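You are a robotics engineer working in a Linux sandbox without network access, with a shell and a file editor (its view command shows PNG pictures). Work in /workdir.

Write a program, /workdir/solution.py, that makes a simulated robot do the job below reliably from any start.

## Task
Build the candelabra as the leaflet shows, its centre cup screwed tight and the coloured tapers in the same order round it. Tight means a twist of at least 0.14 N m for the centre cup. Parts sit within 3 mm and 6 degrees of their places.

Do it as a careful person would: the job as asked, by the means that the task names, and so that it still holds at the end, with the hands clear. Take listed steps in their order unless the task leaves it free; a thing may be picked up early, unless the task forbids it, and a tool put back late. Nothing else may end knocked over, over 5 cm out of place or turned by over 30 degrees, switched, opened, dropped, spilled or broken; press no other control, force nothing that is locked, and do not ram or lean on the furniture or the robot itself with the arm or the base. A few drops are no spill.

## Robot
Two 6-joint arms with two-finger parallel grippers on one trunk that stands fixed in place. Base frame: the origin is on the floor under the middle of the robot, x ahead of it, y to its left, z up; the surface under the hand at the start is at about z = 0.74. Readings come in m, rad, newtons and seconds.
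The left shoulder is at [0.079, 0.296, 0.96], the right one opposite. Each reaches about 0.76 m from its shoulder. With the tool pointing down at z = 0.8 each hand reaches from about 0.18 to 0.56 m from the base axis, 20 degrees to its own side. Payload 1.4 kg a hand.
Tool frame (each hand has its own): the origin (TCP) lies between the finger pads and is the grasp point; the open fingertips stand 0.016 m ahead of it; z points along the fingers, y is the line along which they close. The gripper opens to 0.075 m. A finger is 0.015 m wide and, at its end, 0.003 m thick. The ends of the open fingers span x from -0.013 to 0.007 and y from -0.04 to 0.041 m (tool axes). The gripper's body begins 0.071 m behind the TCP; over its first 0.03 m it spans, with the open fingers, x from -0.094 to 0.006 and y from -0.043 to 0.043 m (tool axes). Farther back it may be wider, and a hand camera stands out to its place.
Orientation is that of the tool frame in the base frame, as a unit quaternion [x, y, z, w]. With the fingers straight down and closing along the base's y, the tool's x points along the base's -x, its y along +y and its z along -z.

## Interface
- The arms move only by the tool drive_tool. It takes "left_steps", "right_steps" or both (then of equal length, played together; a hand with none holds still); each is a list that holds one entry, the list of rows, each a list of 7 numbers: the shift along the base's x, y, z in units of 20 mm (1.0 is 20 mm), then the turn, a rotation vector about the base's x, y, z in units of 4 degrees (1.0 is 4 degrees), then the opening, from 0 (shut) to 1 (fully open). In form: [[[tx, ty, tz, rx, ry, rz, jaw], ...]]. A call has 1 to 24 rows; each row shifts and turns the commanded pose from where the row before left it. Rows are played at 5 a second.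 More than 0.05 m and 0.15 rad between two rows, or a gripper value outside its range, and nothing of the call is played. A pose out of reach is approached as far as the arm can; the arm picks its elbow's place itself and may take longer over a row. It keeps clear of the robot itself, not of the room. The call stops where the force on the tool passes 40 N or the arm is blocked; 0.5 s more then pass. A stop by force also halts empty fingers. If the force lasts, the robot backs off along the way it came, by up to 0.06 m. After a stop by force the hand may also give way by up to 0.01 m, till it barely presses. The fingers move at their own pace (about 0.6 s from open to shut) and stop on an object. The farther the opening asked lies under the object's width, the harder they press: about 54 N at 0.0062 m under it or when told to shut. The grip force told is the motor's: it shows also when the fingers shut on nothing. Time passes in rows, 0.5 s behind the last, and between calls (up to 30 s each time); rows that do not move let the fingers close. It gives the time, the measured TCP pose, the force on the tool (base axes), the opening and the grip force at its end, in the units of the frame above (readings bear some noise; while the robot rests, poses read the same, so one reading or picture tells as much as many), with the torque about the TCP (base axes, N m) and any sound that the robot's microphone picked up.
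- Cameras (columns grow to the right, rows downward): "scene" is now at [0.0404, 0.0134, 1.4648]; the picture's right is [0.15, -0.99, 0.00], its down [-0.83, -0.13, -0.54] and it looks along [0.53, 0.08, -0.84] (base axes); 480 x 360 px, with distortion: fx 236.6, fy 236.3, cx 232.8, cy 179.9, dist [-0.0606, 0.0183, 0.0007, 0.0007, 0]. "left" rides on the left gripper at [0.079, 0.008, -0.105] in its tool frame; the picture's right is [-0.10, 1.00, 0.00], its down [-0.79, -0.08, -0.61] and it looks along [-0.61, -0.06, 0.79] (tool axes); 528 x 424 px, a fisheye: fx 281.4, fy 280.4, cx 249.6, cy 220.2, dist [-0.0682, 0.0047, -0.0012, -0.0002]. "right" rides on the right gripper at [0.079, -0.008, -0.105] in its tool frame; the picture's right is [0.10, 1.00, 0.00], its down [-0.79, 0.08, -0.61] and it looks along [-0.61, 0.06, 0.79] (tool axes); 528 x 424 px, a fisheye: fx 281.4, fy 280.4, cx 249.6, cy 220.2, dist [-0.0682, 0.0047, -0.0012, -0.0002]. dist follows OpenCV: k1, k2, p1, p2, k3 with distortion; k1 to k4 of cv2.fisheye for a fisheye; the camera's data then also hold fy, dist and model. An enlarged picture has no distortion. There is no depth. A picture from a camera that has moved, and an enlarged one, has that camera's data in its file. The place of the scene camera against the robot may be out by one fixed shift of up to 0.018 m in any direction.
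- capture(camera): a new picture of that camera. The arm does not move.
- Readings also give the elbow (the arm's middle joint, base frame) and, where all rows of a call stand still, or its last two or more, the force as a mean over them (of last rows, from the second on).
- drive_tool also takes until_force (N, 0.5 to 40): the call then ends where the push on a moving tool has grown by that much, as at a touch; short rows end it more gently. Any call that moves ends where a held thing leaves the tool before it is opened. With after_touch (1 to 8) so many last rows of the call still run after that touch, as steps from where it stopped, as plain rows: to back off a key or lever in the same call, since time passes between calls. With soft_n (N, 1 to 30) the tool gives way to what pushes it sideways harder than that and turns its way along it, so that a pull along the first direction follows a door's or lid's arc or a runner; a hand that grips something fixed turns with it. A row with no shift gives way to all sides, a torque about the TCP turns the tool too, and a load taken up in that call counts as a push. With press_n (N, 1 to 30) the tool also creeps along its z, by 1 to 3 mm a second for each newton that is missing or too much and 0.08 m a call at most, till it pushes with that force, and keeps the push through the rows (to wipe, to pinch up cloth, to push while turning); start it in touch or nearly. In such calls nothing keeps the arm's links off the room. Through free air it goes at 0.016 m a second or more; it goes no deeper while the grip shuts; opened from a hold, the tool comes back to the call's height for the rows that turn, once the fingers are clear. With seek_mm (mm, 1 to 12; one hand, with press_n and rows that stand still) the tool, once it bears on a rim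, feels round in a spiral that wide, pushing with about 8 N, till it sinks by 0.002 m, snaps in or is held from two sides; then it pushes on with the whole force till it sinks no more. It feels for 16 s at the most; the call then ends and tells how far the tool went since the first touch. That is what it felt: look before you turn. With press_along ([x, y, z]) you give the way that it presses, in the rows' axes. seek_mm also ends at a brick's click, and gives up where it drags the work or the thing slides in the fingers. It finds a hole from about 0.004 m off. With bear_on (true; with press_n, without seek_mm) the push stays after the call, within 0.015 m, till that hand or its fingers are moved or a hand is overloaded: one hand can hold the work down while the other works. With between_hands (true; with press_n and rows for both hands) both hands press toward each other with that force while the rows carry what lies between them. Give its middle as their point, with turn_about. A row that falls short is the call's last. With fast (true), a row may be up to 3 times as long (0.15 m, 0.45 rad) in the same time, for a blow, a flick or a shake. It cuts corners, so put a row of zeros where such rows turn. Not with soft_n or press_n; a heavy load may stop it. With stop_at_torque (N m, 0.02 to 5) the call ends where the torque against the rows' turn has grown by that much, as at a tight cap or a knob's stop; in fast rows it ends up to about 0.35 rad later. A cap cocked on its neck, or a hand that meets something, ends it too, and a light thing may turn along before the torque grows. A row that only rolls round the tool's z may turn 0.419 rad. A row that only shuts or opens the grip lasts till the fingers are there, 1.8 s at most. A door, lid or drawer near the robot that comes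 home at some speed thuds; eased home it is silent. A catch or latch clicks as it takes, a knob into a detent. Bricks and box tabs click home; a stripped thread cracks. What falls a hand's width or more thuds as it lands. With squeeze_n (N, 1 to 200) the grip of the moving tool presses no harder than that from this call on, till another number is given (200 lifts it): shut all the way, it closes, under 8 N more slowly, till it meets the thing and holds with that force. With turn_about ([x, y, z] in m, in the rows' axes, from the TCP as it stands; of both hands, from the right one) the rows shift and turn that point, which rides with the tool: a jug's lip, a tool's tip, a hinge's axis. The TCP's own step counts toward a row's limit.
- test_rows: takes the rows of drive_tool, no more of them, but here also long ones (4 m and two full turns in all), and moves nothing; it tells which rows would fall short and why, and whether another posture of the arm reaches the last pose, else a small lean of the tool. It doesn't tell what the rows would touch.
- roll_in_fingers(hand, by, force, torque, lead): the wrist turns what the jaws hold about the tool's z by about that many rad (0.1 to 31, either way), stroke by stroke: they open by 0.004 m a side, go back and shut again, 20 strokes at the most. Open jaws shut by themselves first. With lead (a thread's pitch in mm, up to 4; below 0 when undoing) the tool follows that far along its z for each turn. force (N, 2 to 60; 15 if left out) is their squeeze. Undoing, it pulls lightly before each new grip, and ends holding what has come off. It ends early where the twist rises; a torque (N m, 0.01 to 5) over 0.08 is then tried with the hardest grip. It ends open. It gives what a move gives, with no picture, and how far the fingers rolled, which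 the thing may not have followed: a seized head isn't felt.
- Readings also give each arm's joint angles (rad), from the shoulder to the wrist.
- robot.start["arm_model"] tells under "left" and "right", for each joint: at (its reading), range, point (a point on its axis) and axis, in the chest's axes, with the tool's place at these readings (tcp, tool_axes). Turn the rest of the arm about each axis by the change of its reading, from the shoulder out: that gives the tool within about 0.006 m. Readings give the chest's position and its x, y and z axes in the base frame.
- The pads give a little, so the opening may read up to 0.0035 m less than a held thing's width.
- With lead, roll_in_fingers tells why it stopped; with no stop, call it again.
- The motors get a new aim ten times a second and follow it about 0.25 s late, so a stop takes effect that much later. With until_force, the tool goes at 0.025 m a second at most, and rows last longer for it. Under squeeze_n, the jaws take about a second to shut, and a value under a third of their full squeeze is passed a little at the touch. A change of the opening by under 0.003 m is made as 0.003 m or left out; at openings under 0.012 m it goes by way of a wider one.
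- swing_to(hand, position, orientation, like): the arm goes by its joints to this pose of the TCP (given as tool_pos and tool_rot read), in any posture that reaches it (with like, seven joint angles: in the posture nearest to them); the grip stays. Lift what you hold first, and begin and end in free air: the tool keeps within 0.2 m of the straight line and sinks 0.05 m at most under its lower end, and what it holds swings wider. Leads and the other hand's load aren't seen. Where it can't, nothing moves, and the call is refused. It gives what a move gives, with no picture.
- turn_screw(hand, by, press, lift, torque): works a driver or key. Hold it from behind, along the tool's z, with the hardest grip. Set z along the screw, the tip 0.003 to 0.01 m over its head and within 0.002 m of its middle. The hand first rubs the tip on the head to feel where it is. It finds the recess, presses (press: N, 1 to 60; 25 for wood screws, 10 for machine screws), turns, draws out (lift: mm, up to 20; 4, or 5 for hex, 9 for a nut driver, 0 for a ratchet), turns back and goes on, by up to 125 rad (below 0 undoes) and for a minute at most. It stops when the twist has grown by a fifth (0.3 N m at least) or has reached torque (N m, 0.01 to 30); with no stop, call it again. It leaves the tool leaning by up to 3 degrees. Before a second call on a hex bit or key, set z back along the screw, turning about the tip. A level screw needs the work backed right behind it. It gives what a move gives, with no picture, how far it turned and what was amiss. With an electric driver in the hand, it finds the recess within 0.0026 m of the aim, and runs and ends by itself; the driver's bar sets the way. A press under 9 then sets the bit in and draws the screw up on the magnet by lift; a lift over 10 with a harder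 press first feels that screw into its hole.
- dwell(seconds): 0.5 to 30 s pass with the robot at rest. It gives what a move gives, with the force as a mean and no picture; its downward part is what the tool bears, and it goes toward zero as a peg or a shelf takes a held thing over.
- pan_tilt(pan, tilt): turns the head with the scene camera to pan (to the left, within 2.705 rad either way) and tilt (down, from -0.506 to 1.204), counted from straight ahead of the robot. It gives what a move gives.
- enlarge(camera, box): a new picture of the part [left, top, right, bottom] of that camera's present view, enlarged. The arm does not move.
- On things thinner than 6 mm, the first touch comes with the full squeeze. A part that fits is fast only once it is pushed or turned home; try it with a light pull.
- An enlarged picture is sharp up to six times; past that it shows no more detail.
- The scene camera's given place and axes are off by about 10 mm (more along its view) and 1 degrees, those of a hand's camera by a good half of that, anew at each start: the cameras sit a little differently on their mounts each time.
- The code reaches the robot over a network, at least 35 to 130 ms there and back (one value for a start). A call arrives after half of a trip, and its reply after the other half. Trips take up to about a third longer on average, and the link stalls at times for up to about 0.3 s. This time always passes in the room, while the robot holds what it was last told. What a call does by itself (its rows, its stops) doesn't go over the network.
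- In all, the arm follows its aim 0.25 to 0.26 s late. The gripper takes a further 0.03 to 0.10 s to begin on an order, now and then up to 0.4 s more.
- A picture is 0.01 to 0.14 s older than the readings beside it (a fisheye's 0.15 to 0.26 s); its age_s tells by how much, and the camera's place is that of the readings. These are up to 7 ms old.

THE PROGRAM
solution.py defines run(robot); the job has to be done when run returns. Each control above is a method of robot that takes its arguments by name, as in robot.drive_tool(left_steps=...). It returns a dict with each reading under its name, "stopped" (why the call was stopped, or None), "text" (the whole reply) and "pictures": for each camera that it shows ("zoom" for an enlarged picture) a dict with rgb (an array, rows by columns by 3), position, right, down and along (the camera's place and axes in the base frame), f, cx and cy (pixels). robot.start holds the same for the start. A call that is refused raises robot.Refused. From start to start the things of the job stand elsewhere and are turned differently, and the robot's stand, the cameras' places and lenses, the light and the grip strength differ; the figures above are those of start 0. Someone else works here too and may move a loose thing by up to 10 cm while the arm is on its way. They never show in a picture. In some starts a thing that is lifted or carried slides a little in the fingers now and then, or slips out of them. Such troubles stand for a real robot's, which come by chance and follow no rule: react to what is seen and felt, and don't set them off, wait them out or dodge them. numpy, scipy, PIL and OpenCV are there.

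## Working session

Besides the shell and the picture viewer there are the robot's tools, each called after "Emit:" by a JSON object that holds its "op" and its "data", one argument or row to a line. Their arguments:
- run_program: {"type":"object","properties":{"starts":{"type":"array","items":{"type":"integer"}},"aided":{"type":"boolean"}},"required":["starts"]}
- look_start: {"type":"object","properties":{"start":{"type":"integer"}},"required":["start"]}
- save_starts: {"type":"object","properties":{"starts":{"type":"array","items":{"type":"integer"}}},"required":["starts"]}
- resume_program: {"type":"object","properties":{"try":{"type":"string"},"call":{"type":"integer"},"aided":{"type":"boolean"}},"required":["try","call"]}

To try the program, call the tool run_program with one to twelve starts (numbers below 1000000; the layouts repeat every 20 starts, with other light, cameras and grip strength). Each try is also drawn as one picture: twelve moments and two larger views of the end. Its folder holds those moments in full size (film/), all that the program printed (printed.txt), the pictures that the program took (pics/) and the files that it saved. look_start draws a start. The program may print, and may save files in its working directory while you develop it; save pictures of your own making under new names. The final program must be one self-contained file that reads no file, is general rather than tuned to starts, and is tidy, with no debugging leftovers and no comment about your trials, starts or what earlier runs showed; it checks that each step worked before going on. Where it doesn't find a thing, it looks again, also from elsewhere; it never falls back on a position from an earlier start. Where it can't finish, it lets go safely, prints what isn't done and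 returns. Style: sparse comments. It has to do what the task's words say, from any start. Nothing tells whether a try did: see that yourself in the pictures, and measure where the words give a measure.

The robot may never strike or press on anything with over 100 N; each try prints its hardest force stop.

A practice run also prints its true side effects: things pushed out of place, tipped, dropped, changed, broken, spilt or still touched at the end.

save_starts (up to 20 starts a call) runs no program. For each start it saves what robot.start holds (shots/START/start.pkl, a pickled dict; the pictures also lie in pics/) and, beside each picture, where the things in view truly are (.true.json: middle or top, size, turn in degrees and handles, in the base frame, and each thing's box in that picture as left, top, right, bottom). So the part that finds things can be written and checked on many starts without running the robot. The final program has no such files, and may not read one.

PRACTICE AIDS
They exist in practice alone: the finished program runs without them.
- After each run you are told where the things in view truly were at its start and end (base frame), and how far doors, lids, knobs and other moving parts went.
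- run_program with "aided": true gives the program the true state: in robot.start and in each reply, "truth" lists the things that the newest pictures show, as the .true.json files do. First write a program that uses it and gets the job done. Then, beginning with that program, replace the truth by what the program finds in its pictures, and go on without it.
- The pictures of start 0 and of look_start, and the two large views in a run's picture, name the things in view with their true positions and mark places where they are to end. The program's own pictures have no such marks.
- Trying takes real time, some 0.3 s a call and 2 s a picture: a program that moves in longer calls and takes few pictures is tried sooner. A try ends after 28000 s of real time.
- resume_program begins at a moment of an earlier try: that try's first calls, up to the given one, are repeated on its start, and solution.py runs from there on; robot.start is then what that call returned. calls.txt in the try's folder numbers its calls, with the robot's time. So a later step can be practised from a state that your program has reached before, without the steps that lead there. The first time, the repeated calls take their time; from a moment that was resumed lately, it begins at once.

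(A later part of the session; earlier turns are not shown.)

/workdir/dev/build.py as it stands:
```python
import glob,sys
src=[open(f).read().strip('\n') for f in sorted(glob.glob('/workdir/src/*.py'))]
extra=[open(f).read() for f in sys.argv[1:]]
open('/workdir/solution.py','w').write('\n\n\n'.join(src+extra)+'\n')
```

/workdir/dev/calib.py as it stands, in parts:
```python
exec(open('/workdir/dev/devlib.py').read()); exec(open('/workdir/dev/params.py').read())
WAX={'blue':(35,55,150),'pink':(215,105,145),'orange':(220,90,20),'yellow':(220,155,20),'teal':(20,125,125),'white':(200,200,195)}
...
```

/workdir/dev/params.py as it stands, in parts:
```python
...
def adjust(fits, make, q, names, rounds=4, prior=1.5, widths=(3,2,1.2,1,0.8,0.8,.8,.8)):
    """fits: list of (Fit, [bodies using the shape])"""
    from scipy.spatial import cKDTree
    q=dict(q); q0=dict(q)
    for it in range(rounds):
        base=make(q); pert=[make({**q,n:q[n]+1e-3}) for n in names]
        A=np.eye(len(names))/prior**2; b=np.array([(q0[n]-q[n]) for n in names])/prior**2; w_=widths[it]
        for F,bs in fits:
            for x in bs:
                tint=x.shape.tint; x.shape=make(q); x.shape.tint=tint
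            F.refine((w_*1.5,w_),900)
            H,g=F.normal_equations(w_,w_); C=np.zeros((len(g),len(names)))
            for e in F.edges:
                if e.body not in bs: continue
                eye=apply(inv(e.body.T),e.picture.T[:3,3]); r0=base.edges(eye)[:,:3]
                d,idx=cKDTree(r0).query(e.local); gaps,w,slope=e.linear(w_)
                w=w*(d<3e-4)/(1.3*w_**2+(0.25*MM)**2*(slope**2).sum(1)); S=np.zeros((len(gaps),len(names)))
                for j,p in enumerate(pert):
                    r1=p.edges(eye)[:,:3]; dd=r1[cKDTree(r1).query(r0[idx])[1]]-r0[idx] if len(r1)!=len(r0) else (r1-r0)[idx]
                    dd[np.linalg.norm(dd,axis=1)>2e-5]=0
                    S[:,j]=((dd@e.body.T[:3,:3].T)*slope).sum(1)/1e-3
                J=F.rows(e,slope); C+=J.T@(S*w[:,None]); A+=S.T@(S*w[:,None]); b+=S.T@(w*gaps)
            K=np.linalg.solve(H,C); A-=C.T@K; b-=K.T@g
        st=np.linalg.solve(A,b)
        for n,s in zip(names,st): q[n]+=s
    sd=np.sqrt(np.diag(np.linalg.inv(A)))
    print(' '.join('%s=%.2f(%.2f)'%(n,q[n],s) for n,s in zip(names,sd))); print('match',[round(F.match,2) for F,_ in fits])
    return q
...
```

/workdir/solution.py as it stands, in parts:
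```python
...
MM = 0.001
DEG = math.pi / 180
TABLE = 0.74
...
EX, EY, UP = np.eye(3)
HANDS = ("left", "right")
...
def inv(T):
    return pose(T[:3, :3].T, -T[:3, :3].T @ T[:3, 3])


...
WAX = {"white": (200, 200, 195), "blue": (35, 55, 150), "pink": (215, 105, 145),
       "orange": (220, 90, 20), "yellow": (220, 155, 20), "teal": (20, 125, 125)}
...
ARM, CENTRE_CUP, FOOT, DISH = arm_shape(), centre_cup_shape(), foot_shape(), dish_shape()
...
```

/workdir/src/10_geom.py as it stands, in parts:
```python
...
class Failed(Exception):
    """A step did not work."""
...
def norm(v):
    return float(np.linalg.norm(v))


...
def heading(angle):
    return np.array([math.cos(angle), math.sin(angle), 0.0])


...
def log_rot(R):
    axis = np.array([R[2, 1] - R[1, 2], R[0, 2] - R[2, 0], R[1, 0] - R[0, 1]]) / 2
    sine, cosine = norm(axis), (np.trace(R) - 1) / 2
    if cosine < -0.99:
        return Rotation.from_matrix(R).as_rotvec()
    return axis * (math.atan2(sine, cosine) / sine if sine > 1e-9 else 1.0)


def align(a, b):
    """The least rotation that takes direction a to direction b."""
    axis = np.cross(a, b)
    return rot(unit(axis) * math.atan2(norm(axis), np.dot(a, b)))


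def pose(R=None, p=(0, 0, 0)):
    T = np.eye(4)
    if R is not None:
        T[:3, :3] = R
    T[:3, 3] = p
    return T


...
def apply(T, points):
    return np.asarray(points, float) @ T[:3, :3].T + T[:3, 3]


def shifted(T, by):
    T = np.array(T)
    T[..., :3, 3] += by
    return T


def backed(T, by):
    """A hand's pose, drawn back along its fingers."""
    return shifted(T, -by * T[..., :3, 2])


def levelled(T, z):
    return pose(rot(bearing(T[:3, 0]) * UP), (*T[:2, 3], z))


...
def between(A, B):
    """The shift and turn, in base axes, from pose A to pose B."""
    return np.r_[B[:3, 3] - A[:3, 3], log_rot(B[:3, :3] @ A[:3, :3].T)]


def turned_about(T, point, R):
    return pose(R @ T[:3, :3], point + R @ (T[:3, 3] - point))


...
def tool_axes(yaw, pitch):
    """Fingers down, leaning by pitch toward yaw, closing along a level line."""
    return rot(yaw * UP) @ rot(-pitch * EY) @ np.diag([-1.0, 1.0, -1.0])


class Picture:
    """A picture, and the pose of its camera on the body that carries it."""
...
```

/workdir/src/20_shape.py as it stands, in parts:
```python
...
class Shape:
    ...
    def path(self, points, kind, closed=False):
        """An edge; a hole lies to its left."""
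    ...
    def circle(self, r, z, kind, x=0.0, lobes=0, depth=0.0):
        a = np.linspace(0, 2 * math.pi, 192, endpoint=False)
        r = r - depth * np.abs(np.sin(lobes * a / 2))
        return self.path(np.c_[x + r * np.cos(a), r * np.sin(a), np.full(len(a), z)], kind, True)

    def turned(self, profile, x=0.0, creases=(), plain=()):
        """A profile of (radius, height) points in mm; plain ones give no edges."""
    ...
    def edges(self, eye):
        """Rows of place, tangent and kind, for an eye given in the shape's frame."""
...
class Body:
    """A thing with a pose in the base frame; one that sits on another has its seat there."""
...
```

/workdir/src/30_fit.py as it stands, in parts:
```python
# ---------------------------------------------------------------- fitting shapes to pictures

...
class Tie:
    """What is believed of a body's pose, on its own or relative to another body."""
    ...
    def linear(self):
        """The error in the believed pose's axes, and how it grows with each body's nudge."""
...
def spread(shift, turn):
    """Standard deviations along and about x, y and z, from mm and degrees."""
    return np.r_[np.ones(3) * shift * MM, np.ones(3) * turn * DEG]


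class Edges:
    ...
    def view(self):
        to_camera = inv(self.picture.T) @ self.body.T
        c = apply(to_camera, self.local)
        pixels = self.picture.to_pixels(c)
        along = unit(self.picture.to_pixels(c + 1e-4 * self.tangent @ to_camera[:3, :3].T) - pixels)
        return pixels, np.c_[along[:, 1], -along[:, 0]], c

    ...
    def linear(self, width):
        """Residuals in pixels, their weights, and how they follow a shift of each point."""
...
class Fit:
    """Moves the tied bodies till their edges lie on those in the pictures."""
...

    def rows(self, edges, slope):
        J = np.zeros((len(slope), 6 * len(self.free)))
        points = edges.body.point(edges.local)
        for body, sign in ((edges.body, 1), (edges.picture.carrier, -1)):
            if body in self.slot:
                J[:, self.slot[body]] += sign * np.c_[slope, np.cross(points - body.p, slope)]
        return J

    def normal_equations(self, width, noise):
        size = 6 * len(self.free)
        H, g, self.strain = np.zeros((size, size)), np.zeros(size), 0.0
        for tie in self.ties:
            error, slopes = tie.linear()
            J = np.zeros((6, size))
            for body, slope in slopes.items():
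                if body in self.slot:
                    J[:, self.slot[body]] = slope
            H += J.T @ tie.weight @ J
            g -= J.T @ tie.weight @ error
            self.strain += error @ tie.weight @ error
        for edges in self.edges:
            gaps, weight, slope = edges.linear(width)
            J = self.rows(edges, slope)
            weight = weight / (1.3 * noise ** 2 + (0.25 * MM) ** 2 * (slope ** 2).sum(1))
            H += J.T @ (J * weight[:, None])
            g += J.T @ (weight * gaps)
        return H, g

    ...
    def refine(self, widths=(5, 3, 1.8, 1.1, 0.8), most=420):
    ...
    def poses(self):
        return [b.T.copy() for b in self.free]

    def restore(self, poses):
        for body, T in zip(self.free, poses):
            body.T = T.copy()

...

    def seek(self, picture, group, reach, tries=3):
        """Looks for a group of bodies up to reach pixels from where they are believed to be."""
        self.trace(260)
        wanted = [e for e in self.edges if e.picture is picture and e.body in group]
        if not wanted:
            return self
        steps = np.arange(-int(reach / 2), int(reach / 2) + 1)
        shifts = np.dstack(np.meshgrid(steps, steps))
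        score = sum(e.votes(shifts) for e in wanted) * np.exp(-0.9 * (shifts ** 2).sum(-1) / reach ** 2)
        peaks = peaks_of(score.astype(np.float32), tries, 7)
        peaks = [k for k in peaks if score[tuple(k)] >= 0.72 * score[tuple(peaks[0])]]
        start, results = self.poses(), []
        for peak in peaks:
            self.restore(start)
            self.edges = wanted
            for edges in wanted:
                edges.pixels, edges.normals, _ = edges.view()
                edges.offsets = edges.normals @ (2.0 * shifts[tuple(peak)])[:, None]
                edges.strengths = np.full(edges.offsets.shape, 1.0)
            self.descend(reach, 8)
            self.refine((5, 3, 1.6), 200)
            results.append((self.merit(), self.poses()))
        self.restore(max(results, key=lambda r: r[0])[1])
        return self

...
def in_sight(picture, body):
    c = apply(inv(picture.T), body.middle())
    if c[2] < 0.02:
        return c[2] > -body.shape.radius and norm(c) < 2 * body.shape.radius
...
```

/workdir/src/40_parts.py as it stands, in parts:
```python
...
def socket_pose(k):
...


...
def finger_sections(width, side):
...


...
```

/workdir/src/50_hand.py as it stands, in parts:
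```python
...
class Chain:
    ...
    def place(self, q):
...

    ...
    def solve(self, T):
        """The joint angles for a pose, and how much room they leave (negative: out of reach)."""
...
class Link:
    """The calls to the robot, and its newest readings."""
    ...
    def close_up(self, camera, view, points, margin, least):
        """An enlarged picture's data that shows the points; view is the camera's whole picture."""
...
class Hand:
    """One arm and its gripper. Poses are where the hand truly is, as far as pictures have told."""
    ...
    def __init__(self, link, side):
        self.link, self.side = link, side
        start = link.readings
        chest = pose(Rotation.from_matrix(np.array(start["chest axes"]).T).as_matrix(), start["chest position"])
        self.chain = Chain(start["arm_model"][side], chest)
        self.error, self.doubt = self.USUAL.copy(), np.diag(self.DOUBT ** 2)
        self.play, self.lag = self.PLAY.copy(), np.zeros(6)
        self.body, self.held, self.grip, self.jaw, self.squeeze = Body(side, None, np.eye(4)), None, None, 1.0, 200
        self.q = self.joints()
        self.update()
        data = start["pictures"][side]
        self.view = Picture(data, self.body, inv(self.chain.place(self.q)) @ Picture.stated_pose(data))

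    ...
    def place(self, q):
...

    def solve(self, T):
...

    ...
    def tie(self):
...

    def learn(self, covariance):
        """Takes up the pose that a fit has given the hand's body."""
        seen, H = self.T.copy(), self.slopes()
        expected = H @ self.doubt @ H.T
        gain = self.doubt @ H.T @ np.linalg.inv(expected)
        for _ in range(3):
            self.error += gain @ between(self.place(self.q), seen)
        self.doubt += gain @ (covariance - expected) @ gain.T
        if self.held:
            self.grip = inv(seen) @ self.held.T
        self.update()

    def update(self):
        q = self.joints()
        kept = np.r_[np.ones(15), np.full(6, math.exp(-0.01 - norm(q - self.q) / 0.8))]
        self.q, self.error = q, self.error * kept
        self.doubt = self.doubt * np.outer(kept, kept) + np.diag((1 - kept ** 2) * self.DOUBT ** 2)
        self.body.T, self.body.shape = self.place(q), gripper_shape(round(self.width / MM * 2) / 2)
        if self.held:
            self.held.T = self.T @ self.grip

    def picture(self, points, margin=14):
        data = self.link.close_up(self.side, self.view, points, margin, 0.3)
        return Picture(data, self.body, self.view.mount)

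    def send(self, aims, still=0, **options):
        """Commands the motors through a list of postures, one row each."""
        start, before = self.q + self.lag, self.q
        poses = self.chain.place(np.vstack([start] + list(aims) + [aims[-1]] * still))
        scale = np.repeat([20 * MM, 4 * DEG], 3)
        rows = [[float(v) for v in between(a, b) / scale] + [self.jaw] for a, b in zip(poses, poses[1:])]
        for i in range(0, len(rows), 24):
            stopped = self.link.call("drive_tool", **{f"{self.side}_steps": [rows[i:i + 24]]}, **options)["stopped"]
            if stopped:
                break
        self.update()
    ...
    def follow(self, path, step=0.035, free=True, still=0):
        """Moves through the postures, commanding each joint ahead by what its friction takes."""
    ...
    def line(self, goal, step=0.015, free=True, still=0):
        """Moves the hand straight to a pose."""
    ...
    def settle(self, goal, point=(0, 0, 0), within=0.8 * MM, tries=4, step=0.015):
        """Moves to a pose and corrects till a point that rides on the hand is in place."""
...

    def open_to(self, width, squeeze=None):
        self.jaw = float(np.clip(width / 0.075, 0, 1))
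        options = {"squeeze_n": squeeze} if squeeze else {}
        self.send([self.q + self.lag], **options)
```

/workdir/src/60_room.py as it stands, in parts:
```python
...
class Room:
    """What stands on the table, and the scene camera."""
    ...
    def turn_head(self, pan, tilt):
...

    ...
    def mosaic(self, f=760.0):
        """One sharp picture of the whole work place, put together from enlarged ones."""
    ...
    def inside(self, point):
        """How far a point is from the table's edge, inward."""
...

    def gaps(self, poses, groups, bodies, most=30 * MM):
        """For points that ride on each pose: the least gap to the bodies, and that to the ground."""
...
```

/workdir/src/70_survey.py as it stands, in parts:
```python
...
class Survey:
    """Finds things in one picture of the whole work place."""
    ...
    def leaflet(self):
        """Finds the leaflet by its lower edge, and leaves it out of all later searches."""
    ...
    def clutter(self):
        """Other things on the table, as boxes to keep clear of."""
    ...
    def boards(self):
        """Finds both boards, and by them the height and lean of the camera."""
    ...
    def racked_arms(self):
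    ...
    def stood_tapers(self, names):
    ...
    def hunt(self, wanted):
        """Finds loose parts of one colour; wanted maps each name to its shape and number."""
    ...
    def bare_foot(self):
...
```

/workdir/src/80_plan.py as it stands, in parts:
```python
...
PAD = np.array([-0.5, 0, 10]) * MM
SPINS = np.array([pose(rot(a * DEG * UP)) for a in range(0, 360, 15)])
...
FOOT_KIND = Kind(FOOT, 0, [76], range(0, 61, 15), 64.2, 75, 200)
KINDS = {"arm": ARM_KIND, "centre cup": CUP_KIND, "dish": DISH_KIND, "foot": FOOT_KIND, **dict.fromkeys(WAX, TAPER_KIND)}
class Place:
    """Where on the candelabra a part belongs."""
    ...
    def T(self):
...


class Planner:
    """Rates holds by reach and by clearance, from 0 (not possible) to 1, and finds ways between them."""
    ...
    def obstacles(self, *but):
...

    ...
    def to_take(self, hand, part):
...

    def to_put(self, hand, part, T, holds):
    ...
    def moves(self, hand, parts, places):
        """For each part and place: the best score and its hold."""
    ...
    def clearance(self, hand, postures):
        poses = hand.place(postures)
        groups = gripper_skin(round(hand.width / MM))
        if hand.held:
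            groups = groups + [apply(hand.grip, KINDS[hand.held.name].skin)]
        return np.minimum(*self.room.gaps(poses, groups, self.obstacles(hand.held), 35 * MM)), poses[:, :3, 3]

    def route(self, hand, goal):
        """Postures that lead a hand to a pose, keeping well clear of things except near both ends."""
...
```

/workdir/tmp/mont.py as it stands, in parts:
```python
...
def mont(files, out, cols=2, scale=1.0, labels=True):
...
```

```bash
cd /workdir && python3 - <<'E'
s=open('src/50_hand.py').read()
s=s.replace("self.body, self.held, self.grip, self.jaw, self.squeeze = Body(side, None, np.eye(4)), None, None, 1.0, 200","self.body, self.held, self.jaw = Body(side, None, np.eye(4)), None, 1.0")
s=s.replace('''            self.grip = inv(seen) @ self.held.T''','''            self.held.seat = inv(seen) @ self.held.T''')
s=s.replace("self.held.T = self.T @ self.grip","self.held.T = self.T @ self.held.seat")
s=s.replace('''    def picture(self, points, margin=14):
        data = self.link.close_up(self.side, self.view, points, margin, 0.3)
        return Picture(data, self.body, self.view.mount)
''','''    def picture(self, points, margin=14):
        data = self.link.close_up(self.side, self.view, points, margin, 0.4)
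        return Picture(data, self.body, self.view.mount)

    def calibrate(self):
        """Finds how the camera sits on the hand, by a picture of the open fingers."""
        picture = self.picture(self.body.point(np.vstack([finger_sections(75, s)[:4, 0] for s in (-1, 1)])), 45)
        camera = picture.carrier = Body("camera", None, self.T.copy())
        fit = Fit([picture], [self.body], [Tie(camera, spread(5, 0.45))])
        fit.seek(picture, [self.body], 50).refine((8, 5, 3, 2, 1.2, 1))
        if fit.match < 0.5:
            raise Failed(f"the {self.side} camera does not show the fingers")
        self.view.mount = inv(self.T) @ picture.T
''')
s=s.replace('''    def open_to(self''','''    def relax(self):
        """Takes back whatever the motors are commanded beyond where they are."""
        self.send([self.q + np.clip(self.lag, -0.3 * self.play, 0.3 * self.play)])

    def open_to(self''')
open('src/50_hand.py','w').write(s)
s=open('src/80_plan.py').read()
s=s.replace("apply(hand.grip, KINDS","apply(hand.held.seat, KINDS")
open('src/80_plan.py','w').write(s)
s=open('src/30_fit.py').read()
s=s.replace('''    def seek(self''','''    def slack(self, picture, body, point):
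        """How many pixels a point of a body may be off, going by the ties alone."""
        self.edges = []
        slope = picture.T[:3, :2].T * picture.f[0] / norm(point - picture.T[:3, 3])
        J = self.rows(picture, body, point, slope)
        return math.sqrt(np.diag(J @ np.linalg.solve(self.normal_equations(1, 1)[0], J.T)).max())

    def seek(self''')
s=s.replace('''    def rows(self, edges, slope):
        J = np.zeros((len(slope), 6 * len(self.free)))
        points = edges.body.point(edges.local)
        for body, sign in ((edges.body, 1), (edges.picture.carrier, -1)):''','''    def rows(self, picture, seen, points, slope):
        J = np.zeros((len(slope), 6 * len(self.free)))
        for body, sign in ((seen, 1), (picture.carrier, -1)):''')
s=s.replace("J = self.rows(edges, slope)","J = self.rows(edges.picture, edges.body, edges.body.point(edges.local), slope)")
open('src/30_fit.py','w').write(s)
s=open('dev/params.py').read()
s=s.replace("F.rows(e,slope)","F.rows(e.picture,e.body,e.body.point(e.local),slope)")
open('dev/params.py','w').write(s)
E
cat > src/85_work.py <<'E'
# ---------------------------------------------------------------- what one hand does

HELD = spread(2.5, 3)
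SEATED = spread(0.5, 2.5)


class Worker:
    """Fetches parts and puts them in, guided by the hand's camera."""

    def __init__(self, hand, room, planner):
        self.hand, self.room, self.planner = hand, room, planner
        yaw = 1.1 if hand.side == "left" else -1.1
        self.home = pose(tool_axes(yaw, 0), hand.chain.base + 0.24 * heading(yaw) + UP)

    def travel(self, goal):
        self.hand.follow(self.planner.route(self.hand, goal), still=1)

    def park(self):
        if norm(self.hand.body.p - self.home[:3, 3]) > 0.04:
            self.travel(self.home)

    def look(self, target, point=None):
        """Corrects the poses of the hand, of what it holds, and of a target and its neighbours."""
        hand, room = self.hand, self.room
        point = target.middle() if point is None else point
        wanted = [target] + [hand.held] * (hand.held not in (None, target))
        around = point + 0.04 * np.vstack([np.eye(3), -np.eye(3)])
        picture = hand.picture(np.vstack([around] + [b.point(b.shape.hull) for b in wanted]), 25)
        seen = [b for b in room.boards + room.parts if in_sight(picture, b)]
        near = sorted(seen, key=lambda b: norm(b.middle() - point) - b.shape.radius)[:7]
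        shown = list(dict.fromkeys(wanted + near))
        roots = {root_of(b) for b in shown}
        tied = [b for b in room.boards + room.parts if root_of(b) in roots]
        fit = Fit([picture], shown, [hand.tie()] + [Tie(b, b.doubt, b.on, b.seat) for b in tied], seen + [hand.body])
        before = fit.poses()
        for group in ([b for b in shown if b is not hand.held], [hand.held]):
            if group and group[0]:
                reach = 3 * fit.slack(picture, group[0], point if group[0] is target else group[0].middle())
                fit.seek(picture, group, min(max(reach, 16), 130), 4)
        fit.refine((3, 2, 1.2, 0.8))
        self.fit = fit
        lost = [b for b in wanted if b.match < 0.42 or fit.found[b] < 25]
        if lost:
            fit.restore(before)
            raise Failed(f"the {lost[0].name} is not where it was expected")
        at = fit.slot[hand.body]
        hand.learn(fit.covariance[at, at])
        for body in tied:
            if body.name == "foot" and not body.on:
                body.seat, body.doubt = levelled(body.T, TABLE), FLAT

    def take(self, part, hold):
        hand, kind = self.hand, KINDS[part.name]
        hand.open_to(kind.opening)
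        self.travel(backed(part.T @ hold, Planner.STANDOFF))
        self.look(part)
        hand.line(backed(part.T @ hold, 28 * MM), still=1)
        self.look(part)
        hand.settle(part.T @ hold, PAD, 1 * MM, 3, 0.01)
        hand.open_to(0, kind.squeeze)
        if not -5 * MM < hand.width - kind.width < 2.5 * MM:
            raise Failed(f"the fingers did not close on the {part.name}")
        seat = inv(hand.T) @ part.T
        middle = apply(seat, apply(hold, PAD))
        seat = turned_about(seat, middle, align(seat[:3, 2], seat[:3, 2] * (1, 0, 1)))
        hand.held, part.on, part.seat, part.doubt = part, hand.body, shifted(seat, -middle[1] * EY), HELD
        hand.update()

    def lift(self):
        hand = self.hand
        hand.line(shifted(hand.T, Planner.RISE * UP), 0.008, still=1)
        self.look(hand.held)

    def let_go(self, doubt, on=None, seat=None):
        hand, part = self.hand, self.hand.held
        hand.relax()
        hand.held, part.on, part.seat, part.doubt = None, on, seat, doubt
        hand.open_to(KINDS[part.name].opening)

    def draw_back(self, by=55 * MM):
        self.hand.line(backed(self.hand.T, by), still=1)

    def slide_foot(self, foot, hold, goal):
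        hand = self.hand
        self.take(foot, hold)
        hand.line(goal @ inv(foot.seat), 0.012, free=False, still=2)
        self.let_go(FLAT * (3, 3, 1, 1, 1, 3))
        foot.T = foot.seat = levelled(foot.T, TABLE)
        self.draw_back()
        self.look(foot)

    def offset(self, place, spin):
        """How far the held part's leading end is beside its way in, how high the part is, and how it is turned."""
        part, goal = self.hand.held, place.T @ spin
        tip = KINDS[part.name].tip
        away = apply(inv(goal), part.point(tip)) - tip
        return norm(away[:2]), away[2], norm(between(goal, part.T)[3:])

    def bring(self, place):
        """Brings the held part over its place, and returns the spin that it is to have there."""
        hand, part, kind = self.hand, self.hand.held, KINDS[self.hand.held.name]
        spins = SPINS if kind.round else SPINS[:1]
        scores = self.planner.to_put(hand, part, place.T, spins @ inv(part.seat))
        spin = spins[np.argmax(scores + 0.3 * (np.roll(scores, 1) + np.roll(scores, -1)))]
        self.travel(self.aim(place, spin, kind.entry + Planner.HOVER))
        self.look(place.on, place.T[:3, 3])
        return spin

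    def aim(self, place, spin, height):
        return shifted(place.T @ spin, height * UP) @ inv(self.hand.held.seat)

    def lower(self, place, spin, height, free=True):
        hand, part = self.hand, self.hand.held
        goal = self.aim(place, spin, height)
        if free:
            hand.settle(goal, apply(part.seat, KINDS[part.name].tip), 0.6 * MM, 3, 0.008)
        else:
            hand.line(goal, 0.005, False, 1)
        self.look(place.on, place.T[:3, 3])
        return self.offset(place, spin)

    def put_in(self, place):
        hand, part, kind = self.hand, self.hand.held, KINDS[self.hand.held.name]
        spin = self.bring(place)
        self.lower(place, spin, kind.entry + 8 * MM)
        for _ in range(5):
            for _ in range(4):
                aside, height, turn = self.lower(place, spin, kind.entry + 2.5 * MM)
                if aside < 0.8 * MM and turn < 1.5 * DEG:
                    break
            aside, height, turn = self.lower(place, spin, kind.entry - 5 * MM, False)
            if height < kind.entry - 2 * MM:
                break
        else:
            raise Failed(f"the {part.name} does not go in")
        for extra in (2 * MM, 4 * MM, 7 * MM):
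            aside, height, turn = self.lower(place, spin, -extra, False)
            if height < 1.2 * MM:
                break
        return spin

    def mount(self, place):
        part = self.hand.held
        spin = self.put_in(place)
        self.let_go(spread(3, 4), place.on, place.seat @ spin)
        self.draw_back()
        self.look(part)
        place.part, part.doubt = part, SEATED


def root_of(body):
    return root_of(body.on) if body.on else body
E
cat > src/90_job.py <<'E'
# ---------------------------------------------------------------- the job

class Job:
    def __init__(self, robot):
        self.link = Link(robot)
        self.room = Room(self.link)
        self.planner = Planner(self.room)
        self.workers = [Worker(Hand(self.link, side), self.room, self.planner) for side in HANDS]

    def named(self, name):
        return [b for b in self.room.parts if b.name == name]

    def prepare(self):
        for worker in self.workers:
            worker.hand.follow([worker.hand.solve(worker.home)[0]], still=1)
            worker.hand.calibrate()
        self.room.turn_head(0.1, 0.95)
        survey = Survey(self.room, self.room.mosaic())
        survey.boards()
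        card = survey.leaflet()
        survey.racked_arms()
        survey.stood_tapers(WAX)
        survey.bare_foot()
        survey.hunt({"arm": (ARM, 5), "centre cup": (CENTRE_CUP, 1)})
        survey.hunt({"dish": (DISH, 6)})
        self.room.parts, self.room.fixtures = survey.found, [card] + survey.clutter()
        self.foot = self.named("foot")[0]
        self.order = ["blue", "pink", "orange", "yellow", "teal"]

    def place_foot(self):
        room, foot, worker = self.room, self.foot, self.workers[0]
        rim = np.array([(*(0.075 * heading(a))[:2], z) for a in np.arange(0, 6.3, 0.15) for z in (0.006, 0.02)])
        spots = sorted(itertools.product(np.arange(0.3, 0.5, 0.01), np.arange(-0.02, 0.13, 0.01)),
                       key=lambda spot: spot[0] + 0.7 * abs(spot[1] - 0.06))
        for spot in spots:
            goal = pose(foot.T[:3, :3], (*spot, TABLE))
            way = [pose(None, p) for p in np.linspace(foot.p, goal[:3, 3], 20)[3:]]
            things, ground = room.gaps(way, [rim], self.planner.obstacles(foot))
            if room.inside(spot) > 0.09 and things.min() > 0.012 and ground.min() > 0.003:
                break
        scores = self.planner.to_take(worker.hand, foot) * self.planner.to_put(worker.hand, foot, goal, FOOT_KIND.holds)
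        scores *= FOOT_KIND.merit
        worker.slide_foot(foot, FOOT_KIND.holds[np.unravel_index(scores.argmax(), scores.shape)], goal)

    def step(self, worker, places):
        while any(not p.part for p in places):
            empty = [p for p in places if not p.part]
            loose = [b for b in self.room.parts if b.name in [p.name for p in empty] and root_of(b) is not self.foot]
            scores, holds = self.planner.moves(worker.hand, loose, empty)
            pairs = list(zip(*linear_sum_assignment(-np.log(scores + 1e-3))))
            i, j = max(pairs, key=lambda pair: scores[pair])
            if scores[i, j] < 0.05:
                raise Failed("no hold")
            worker.take(loose[i], holds[i, j])
            worker.lift()
            worker.mount(empty[j])

    def run(self):
        self.prepare()
        self.place_foot()
        self.step(self.workers[0], [Place("arm", self.foot, socket_pose(k)) for k in range(5)])
        self.workers[0].park()


def run(robot):
    Job(robot).run()
E
cat > dev/ex_log.py <<'E'
import pickle, time, traceback, os
_LOG=open('log.txt','w'); _N=[0]; _POSES=[]; _T0=time.time()
def say(*a): print(*a,file=_LOG,flush=True)
def _f(v,n=1): return '['+' '.join('%.*f'%(n,x) for x in np.ravel(v))+']'
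_call=Link.call
def _logged_call(self,name,**k):
    _N[0]+=1
    r=_call(self,name,**k); self.last=r
    if name not in ('enlarge',):
        side='right' if 'right_steps' in k or k.get('hand')=='right' else 'left'
        say('   #%d %s t=%.1f %s n=%s F=%s w=%.1f %s'%(_N[0],name,r.get('t',0),side[0],len(k.get(side+'_steps',[[]])[0]),_f(r.get(side+'_contact_force',[])),1e3*r.get(side+'_gripper_width',0),r.get('stopped') or ''), r['text'][:600] if name=='roll_in_fingers' or r.get('stopped') else '')
    return r
Link.call=_logged_call
def _draw(fit,name):
    for pic in fit.pictures:
        im=np.ascontiguousarray(pic.rgb[...,::-1]).copy()
        for e in fit.edges:
            if e.picture is pic:
                for p,w in zip(e.view()[0],e.linear(1.0)[1]):
                    cv2.circle(im,(int(p[0]*16),int(p[1]*16)),10,(255,0,255) if w>.5 else (255,60,0),-1,cv2.LINE_AA,4)
        cv2.putText(im,name,(4,16),0,.5,(0,0,255),1); cv2.imwrite('o%s.jpg'%name.split()[0],im,[1,88])
_look=Worker.look; _grade=Fit.grade; _LAST=[None]
def _g(self): _grade(self); _LAST[0]=self
Fit.grade=_g
_restore=Fit.restore
def _logged_look(self,target,*a,**k):
    h=self.hand; T0=h.T.copy(); rel0=inv(h.T)@target.T; seat0=h.held.seat.copy() if h.held else None; t=time.process_time()
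    state=[(b.name,b.T.copy(),b.doubt,None if not b.on else (self.room.boards+self.room.parts+[h.body]).index(b.on) if b.on in self.room.boards+self.room.parts+[h.body] else -2,None if b.seat is None else b.seat.copy()) for b in self.room.boards+self.room.parts]
    rec=dict(state=state,side=h.side,q=h.q.copy(),error=h.error.copy(),doubt=h.doubt.copy(),mount=h.view.mount,width=h.width,target=(self.room.boards+self.room.parts).index(target),args=(a,k),call=_N[0]+1,lag=h.lag.copy(),T0=T0,held=h.held and h.held.name)
    ok=False
    try:
        r=_look(self,target,*a,**k); ok=True; return r
    finally:
        fit=_LAST[0]; d=between(rel0,inv(h.T)@target.T); rec.update(ok=ok,T=h.T.copy()); _POSES.append(rec)
        z=self.link.readings['pictures'].get('zoom',{}); rec['cam']={a:b for a,b in z.items() if a!='rgb'}; rec['gain']=self.link.gains[h.side]
        s='LOOK #%d %s %s moved %s %s'%(_N[0],'ok' if ok else 'LOST',target.name,_f(d[:3]/MM),_f(d[3:]/DEG))
        if h.held: d=between(seat0,h.held.seat); s+=' held %s %s'%(_f(d[:3]/MM),_f(d[3:]/DEG))
        say(s,' '.join('%s%.2f/%d'%(b.name[:2],b.match,fit.sought[b]) for b in fit.shown[:5]),'%.1fs'%(time.process_time()-t))
        _draw(fit,'%04d %s'%(_N[0],target.name))
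Worker.look=_logged_look
def _wrap(cls,name,show=None):
    f=getattr(cls,name)
    def g(self,*a,**k):
        if not show: say('>>',name,*[getattr(x,'name','') for x in a],'call',_N[0])
        r=f(self,*a,**k)
        if show: say('  ',name,show(self,r,*a))
        return r
    setattr(cls,name,g)
for _n in ('take','mount','slide_foot','park','let_go'): _wrap(Worker,_n)
def _off(self,r,place,spin,*a):
    part=self.hand.held; g=place.T@spin; tip=KINDS[part.name].tip
    return 'to %.1f: %s %s'%(a[0]/MM,_f((apply(inv(g),part.point(tip))-tip)/MM),_f(log_rot(g[:3,:3].T@part.T[:3,:3])/DEG))
_wrap(Worker,'lower',_off)
_wrap(Planner,'route',lambda s,r,*a:'%d nodes'%len(r))
_run=run
def run(robot):
    try: _run(robot)
    except Exception: say(traceback.format_exc()); print(traceback.format_exc()[-300:])
    pickle.dump(dict(looks=_POSES,start={k:v for k,v in robot.start.items() if k!='truth'}),open('looks.pkl','wb')); say('real',time.time()-_T0)
E
python3 dev/build.py dev/ex_log.py && python3 -c "import solution" 
```

```text
(no output)
```

Emit:
{"op": "run_program", "data": {
  "starts": [3]
}}

```text
start 3: the program ran to its end; ended at 17 s after 15 calls; force stops 0; side effects: none; picture: runs/008_start3/film.png
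truly, at the start (base frame, m): candelabra foot middle [0.516, 0.082, 0.794], turned -45.0 degrees; candelabra arm middle [0.341, 0.357, 0.78], turned 90.0 degrees; candelabra arm middle [0.393, 0.357, 0.78], turned 90.0 degrees; candelabra arm middle [0.445, 0.357, 0.78], turned 90.0 degrees; candelabra arm middle [0.497, 0.357, 0.78], turned 90.0 degrees; candelabra arm middle [0.603, 0.405, 0.765], turned -83.0 degrees; drip dish middle [0.341, -0.136, 0.754], turned -5.0 degrees; blue taper middle [0.558, -0.276, 0.807], turned -93.0 degrees; drip dish middle [0.338, -0.263, 0.754], turned -93.0 degrees; teal taper middle [0.502, -0.205, 0.807], turned -93.0 degrees; drip dish middle [0.333, -0.348, 0.754], turned -93.0 degrees; yellow taper middle [0.554, -0.344, 0.807], turned -93.0 degrees; drip dish middle [0.428, -0.183, 0.754], turned -93.0 degrees; orange taper middle [0.494, -0.341, 0.807], turned -93.0 degrees; drip dish middle [0.423, -0.268, 0.754], turned -93.0 degrees; pink taper middle [0.562, -0.208, 0.807], turned -93.0 degrees
truly, at the end (base frame, m): candelabra foot middle [0.516, 0.082, 0.794], turned -45.0 degrees; candelabra arm middle [0.341, 0.357, 0.78], turned 90.0 degrees; candelabra arm middle [0.393, 0.357, 0.78], turned 90.0 degrees; candelabra arm middle [0.445, 0.357, 0.78], turned 90.0 degrees; candelabra arm middle [0.497, 0.357, 0.78], turned 90.0 degrees; candelabra arm middle [0.603, 0.405, 0.765], turned -83.0 degrees; drip dish middle [0.341, -0.136, 0.754], turned -5.0 degrees; blue taper middle [0.558, -0.276, 0.807], turned -93.0 degrees; drip dish middle [0.338, -0.263, 0.754], turned -93.0 degrees; teal taper middle [0.502, -0.205, 0.807], turned -93.0 degrees; drip dish middle [0.333, -0.348, 0.754], turned -93.0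 degrees; yellow taper middle [0.554, -0.344, 0.807], turned -93.0 degrees; drip dish middle [0.428, -0.183, 0.754], turned -93.0 degrees; orange taper middle [0.494, -0.341, 0.807], turned -93.0 degrees; drip dish middle [0.423, -0.268, 0.754], turned -93.0 degrees; pink taper middle [0.562, -0.208, 0.807], turned -93.0 degrees
   self.look(part)
    ~~~~~~~~~^^^^^^
  File "solution.py", line 1847, in _logged_look
    z=self.link.readings['pictures'].get('zoom',{}); rec['cam']={a:b for a,b in z.items() if a!='rgb'}; rec['gain']=self.link.gains[h.side]
      ^^^^^^^^^
AttributeError: 'Worker' object has no attribute 'link'
```

```bash
cd /workdir && sed -i "s/z=self.link.readings/z=h.link.readings/; s/rec\['gain'\]=self.link.gains/rec['gain']=h.link.gains/" dev/ex_log.py && grep -c "h.link" dev/ex_log.py && python3 dev/build.py dev/ex_log.py && python3 -c "import solution" && ls runs/008_start3
```

```text
1
calls.txt
film
film.png
log.txt
looks.pkl
pics
printed.txt
solution.py
```

Emit:
{"op": "run_program", "data": {
  "starts": [3]
}}

```text
start 3: the program ran to its end; ended at 187 s after 167 calls; force stops 0; side effects: none; picture: runs/009_start3/film.png
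truly, at the start (base frame, m): candelabra foot middle [0.516, 0.082, 0.794], turned -45.0 degrees; candelabra arm middle [0.341, 0.357, 0.78], turned 90.0 degrees; candelabra arm middle [0.393, 0.357, 0.78], turned 90.0 degrees; candelabra arm middle [0.445, 0.357, 0.78], turned 90.0 degrees; candelabra arm middle [0.497, 0.357, 0.78], turned 90.0 degrees; candelabra arm middle [0.603, 0.405, 0.765], turned -83.0 degrees; drip dish middle [0.341, -0.136, 0.754], turned -5.0 degrees; blue taper middle [0.558, -0.276, 0.807], turned -93.0 degrees; drip dish middle [0.338, -0.263, 0.754], turned -93.0 degrees; teal taper middle [0.502, -0.205, 0.807], turned -93.0 degrees; drip dish middle [0.333, -0.348, 0.754], turned -93.0 degrees; yellow taper middle [0.554, -0.344, 0.807], turned -93.0 degrees; drip dish middle [0.428, -0.183, 0.754], turned -93.0 degrees; orange taper middle [0.494, -0.341, 0.807], turned -93.0 degrees; drip dish middle [0.423, -0.268, 0.754], turned -93.0 degrees; pink taper middle [0.562, -0.208, 0.807], turned -93.0 degrees
truly, at the end (base frame, m): candelabra foot middle [0.36, 0.061, 0.794], turned -42.0 degrees; candelabra arm middle [0.425, 0.033, 0.839], turned -24.0 degrees; candelabra arm middle [0.324, 0.123, 0.839], turned 120.0 degrees; candelabra arm middle [0.29, 0.046, 0.839], turned -168.0 degrees; candelabra arm middle [0.407, 0.115, 0.839], turned 48.0 degrees; candelabra arm middle [0.603, 0.405, 0.765], turned -83.0 degrees; drip dish middle [0.341, -0.136, 0.754], turned -5.0 degrees; blue taper middle [0.558, -0.276, 0.807], turned -93.0 degrees; drip dish middle [0.338, -0.263, 0.754], turned -93.0 degrees; teal taper middle [0.502, -0.205, 0.807], turned -93.0 degrees; drip dish middle [0.333, -0.348, 0.754], turned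 -93.0 degrees; yellow taper middle [0.554, -0.344, 0.807], turned -93.0 degrees; drip dish middle [0.428, -0.183, 0.754], turned -93.0 degrees; orange taper middle [0.494, -0.341, 0.807], turned -93.0 degrees; drip dish middle [0.423, -0.268, 0.754], turned -93.0 degrees; pink taper middle [0.562, -0.208, 0.807], turned -93.0 degrees
, line 1805, in run
    self.step(self.workers[0], [Place("arm", self.foot, socket_pose(k)) for k in range(5)])
    ~~~~~~~~~^^^^^^^^^^^^^^^^^^^^^^^^^^^^^^^^^^^^^^^^^^^^^^^^^^^^^^^^^^^^^^^^^^^^^^^^^^^^^^
  File "solution.py", line 1797, in step
    raise Failed("no hold")
<run_path>.Failed: no hold
```

```bash
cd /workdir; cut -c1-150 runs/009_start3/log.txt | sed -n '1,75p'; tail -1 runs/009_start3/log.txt
```

```text
   #1 drive_tool t=3.6 l n=15 F=[1.3 2.5 0.3] w=74.9  
   #3 drive_tool t=6.5 r n=11 F=[0.6 -1.3 0.5] w=74.9  
   #5 pan_tilt t=7.7 l n=0 F=[0.6 1.1 1.5] w=74.9  
   #6 capture t=0.0 l n=0 F=[] w=0.0  
>> slide_foot foot   call 12
>> take foot  call 12
   #13 drive_tool t=13.1 l n=1 F=[1.0 0.5 0.9] w=74.9  
   route 1 nodes
   #14 drive_tool t=17.5 l n=19 F=[-3.5 0.6 -0.3] w=74.9  
LOOK #15 ok foot moved [-0.7 -13.9 -8.6] [-0.4 -2.5 -0.5] fo0.74/349 bo0.00/0 ce0.00/0 bo0.00/0 ar0.00/0 0.2s
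   #16 drive_tool t=19.1 l n=4 F=[0.3 0.3 1.3] w=74.9  
LOOK #17 ok foot moved [1.3 -1.7 -0.5] [-0.2 0.0 0.0] fo0.74/334 bo0.00/0 ce0.00/0 bo0.00/0 ar0.00/0 0.2s
   #18 drive_tool t=20.6 l n=4 F=[-1.3 0.3 0.6] w=74.9  
   #19 drive_tool t=21.7 l n=2 F=[-1.3 -0.7 1.1] w=74.9  
   #20 drive_tool t=22.6 l n=2 F=[0.9 -0.2 0.1] w=74.9  
   #21 drive_tool t=24.1 l n=1 F=[1.9 -0.3 -0.1] w=63.4  
   #22 drive_tool t=28.2 l n=18 F=[6.6 0.6 0.0] w=63.4  
>> let_go  call 22
   #23 drive_tool t=29.0 l n=1 F=[0.9 0.0 -0.4] w=63.4  
   #24 drive_tool t=30.1 l n=1 F=[0.4 0.8 0.0] w=74.6  
   #25 drive_tool t=31.7 l n=5 F=[2.2 -0.9 -0.4] w=74.6  
LOOK #26 ok foot moved [-1.0 -0.7 -9.7] [-0.3 -0.7 -1.0] fo0.71/353 bo0.00/0 bo0.77/101 te0.72/19 ar0.00/0 0.2s
>> take arm  call 26
   #27 drive_tool t=33.3 l n=1 F=[1.0 -0.8 0.5] w=45.4  
   route 2 nodes
   #28 drive_tool t=37.2 l n=15 F=[-0.5 -0.9 0.8] w=45.4  
LOOK #29 ok arm moved [8.9 3.8 -4.3] [-2.1 -0.7 -0.0] ar0.61/273 bo0.68/396 ar0.35/259 ar0.72/249 ar0.78/222 0.6s
   #30 drive_tool t=39.2 l n=4 F=[-0.5 1.1 -0.3] w=45.4  
LOOK #31 ok arm moved [0.8 -1.7 -0.1] [0.3 1.4 -0.7] ar0.71/263 bo0.69/315 ar0.71/293 ar0.68/215 ar0.70/170 0.6s
   #32 drive_tool t=41.3 l n=5 F=[-1.5 -0.4 0.8] w=45.4  
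   #33 drive_tool t=42.4 l n=1 F=[-0.2 -0.4 0.0] w=26.9  
   #34 drive_tool t=44.2 l n=6 F=[0.5 0.7 -2.0] w=26.9  
LOOK #35 ok arm moved [0.5 0.4 -0.1] [-0.6 -0.9 0.2] held [0.5 0.4 -0.1] [-0.6 -0.9 0.2] ar0.74/319 bo0.69/306 ar0.78/247 ar0.72/58 ar0.75/128 0.8s
>> mount arm call 35
   route 2 nodes
   #36 drive_tool t=47.7 l n=10 F=[1.5 0.1 -0.5] w=26.9  
LOOK #37 ok foot moved [-5.0 -4.3 0.4] [1.3 0.1 -0.1] held [-0.8 -0.5 0.5] [0.6 1.4 -0.5] fo0.77/329 ar0.76/297 bo0.78/234 ce0.75/87 bo0.69/25 0.6s
   #38 drive_tool t=49.7 l n=4 F=[0.1 -0.8 -0.1] w=26.9  
   #39 drive_tool t=50.7 l n=2 F=[0.8 -0.5 -1.0] w=26.9  
   #40 drive_tool t=51.6 l n=2 F=[-0.5 0.3 -1.3] w=26.9  
LOOK #41 ok foot moved [-0.0 -0.4 -0.1] [0.1 0.0 0.0] held [0.1 0.1 0.2] [-0.0 0.0 0.1] fo0.75/320 ar0.76/298 bo0.77/190 ce0.71/71 bo0.60/11 0.5s
   lower to 28.0: [2.5 2.5 25.1] [0.3 -0.5 -0.2]
   #42 drive_tool t=53.1 l n=2 F=[0.0 -0.7 -1.0] w=26.9  
   #43 drive_tool t=54.1 l n=2 F=[0.4 -0.3 -1.9] w=26.9  
   #44 drive_tool t=55.0 l n=2 F=[0.0 -0.3 -0.5] w=26.9  
LOOK #45 ok foot moved [-0.4 0.3 0.1] [-0.0 -0.0 -0.0] held [0.1 -0.0 -0.1] [0.1 -0.2 0.1] fo0.75/317 ar0.78/298 bo0.77/186 ce0.77/71 bo0.62/14 0.5s
   lower to 22.5: [0.5 -0.3 21.4] [-0.2 -0.2 -0.1]
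   #46 drive_tool t=56.7 l n=3 F=[-0.1 -0.7 -0.8] w=26.9  
LOOK #47 ok foot moved [0.1 0.4 0.7] [-0.0 0.1 -0.1] held [-0.2 -0.0 -0.2] [-0.1 -0.1 -0.3] fo0.74/310 ar0.80/263 bo0.76/152 ce0.79/45 bo0.66/18 0.5s
   lower to 15.0: [-0.3 0.1 12.9] [-0.0 -0.3 0.3]
   #48 drive_tool t=58.8 l n=5 F=[-2.1 0.6 6.1] w=26.9  
LOOK #49 ok foot moved [0.0 0.2 0.3] [0.1 0.1 0.1] held [0.4 0.1 -0.9] [0.0 -0.9 0.2] fo0.74/316 ar0.80/254 bo0.74/135 ce0.00/0 bo0.69/24 0.5s
   lower to -2.0: [-0.4 0.5 0.6] [-0.7 0.0 -0.2]
>> let_go  foot  call 49
   #50 drive_tool t=60.1 l n=1 F=[-2.3 0.7 2.2] w=26.9  
   #51 drive_tool t=61.1 l n=1 F=[-0.3 -0.1 0.4] w=46.1  
   #52 drive_tool t=62.6 l n=5 F=[1.5 0.5 -0.6] w=46.1  
LOOK #53 ok arm moved [0.1 -1.5 -0.3] [1.3 2.0 -1.4] ar0.71/315 fo0.79/246 bo0.76/264 ce0.76/172 ar0.00/0 0.4s
>> take arm  call 53
   #54 drive_tool t=64.1 l n=1 F=[0.6 0.2 -1.7] w=46.1  
   route 2 nodes
   #55 drive_tool t=67.0 l n=11 F=[-2.7 -0.2 0.4] w=46.1  
LOOK #56 ok arm moved [0.3 6.8 1.3] [-1.2 0.4 -0.0] ar0.78/266 bo0.71/277 ar0.77/290 ar0.33/258 ce0.59/18 0.3s
   #57 drive_tool t=68.7 l n=4 F=[-1.4 0.6 0.1] w=46.1  
LOOK #58 ok arm moved [-0.3 -0.8 0.1] [-0.1 0.3 -0.0] ar0.77/264 bo0.69/215 ar0.72/293 ar0.31/164 ce0.00/0 0.3s
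   #59 drive_tool t=70.5 l n=4 F=[-1.2 -0.4 -0.1] w=46.1  
   #60 drive_tool t=71.4 l n=2 F=[-0.5 -0.4 -0.8] w=46.1  
   #61 drive_tool t=72.4 l n=2 F=[-0.6 0.0 -0.5] w=46.1  
   #62 drive_tool t=73.8 l n=1 F=[-0.3 -1.1 0.5] w=26.9  
   #63 drive_tool t=75.6 l n=6 F=[-0.4 -1.2 -2.3] w=26.9  
LOOK #64 ok arm moved [-0.4 -0.1 -1.3] [0.1 -0.0 -0.4] held [-0.4 -0.1 -1.3] [0.1 -0.0 -0.4] ar0.76/313 bo0.70/186 ar0.77/288 ar0.33/96 ar0.00/0 0.5s
>> mount arm call 64
   route 2 nodes
   #65 drive_tool t=78.8 l n=10 F=[0.3 0.2 -1.0] w=26.9  
LOOK #66 ok foot moved [0.6 -2.3 0.1] [0.2 -0.1 0.3] held [-0.0 0.1 0.3] [-0.5 -0.2 -0.1] fo0.75/292 ar0.83/287 ar0.68/192 bo0.08/9 ce0.76/37 0.6s
real 487.2591338157654
```

```bash
cd /workdir && cat > dev/ov.py <<'E'
import sys,glob; sys.path.insert(0,'/workdir/tmp')
from mont import mont
d=glob.glob('/workdir/runs/%s*'%sys.argv[1])[0]; fs=sorted(glob.glob(d+'/o*.jpg')); n=lambda f:int(f[-8:-4])
sel=[]
for a in sys.argv[3:]:
    lo,hi=(a.split('-')+[a])[:2]; sel+=[f for f in fs if int(lo)<=n(f)<=int(hi)]
sc=float(sys.argv[2]); mont(sel,'/workdir/tmp/a.png',min(len(sel),int(1700/528/sc)),sc,False)
E
python3 dev/ov.py 009 0.8 1-50
```

```text
(no output)
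```

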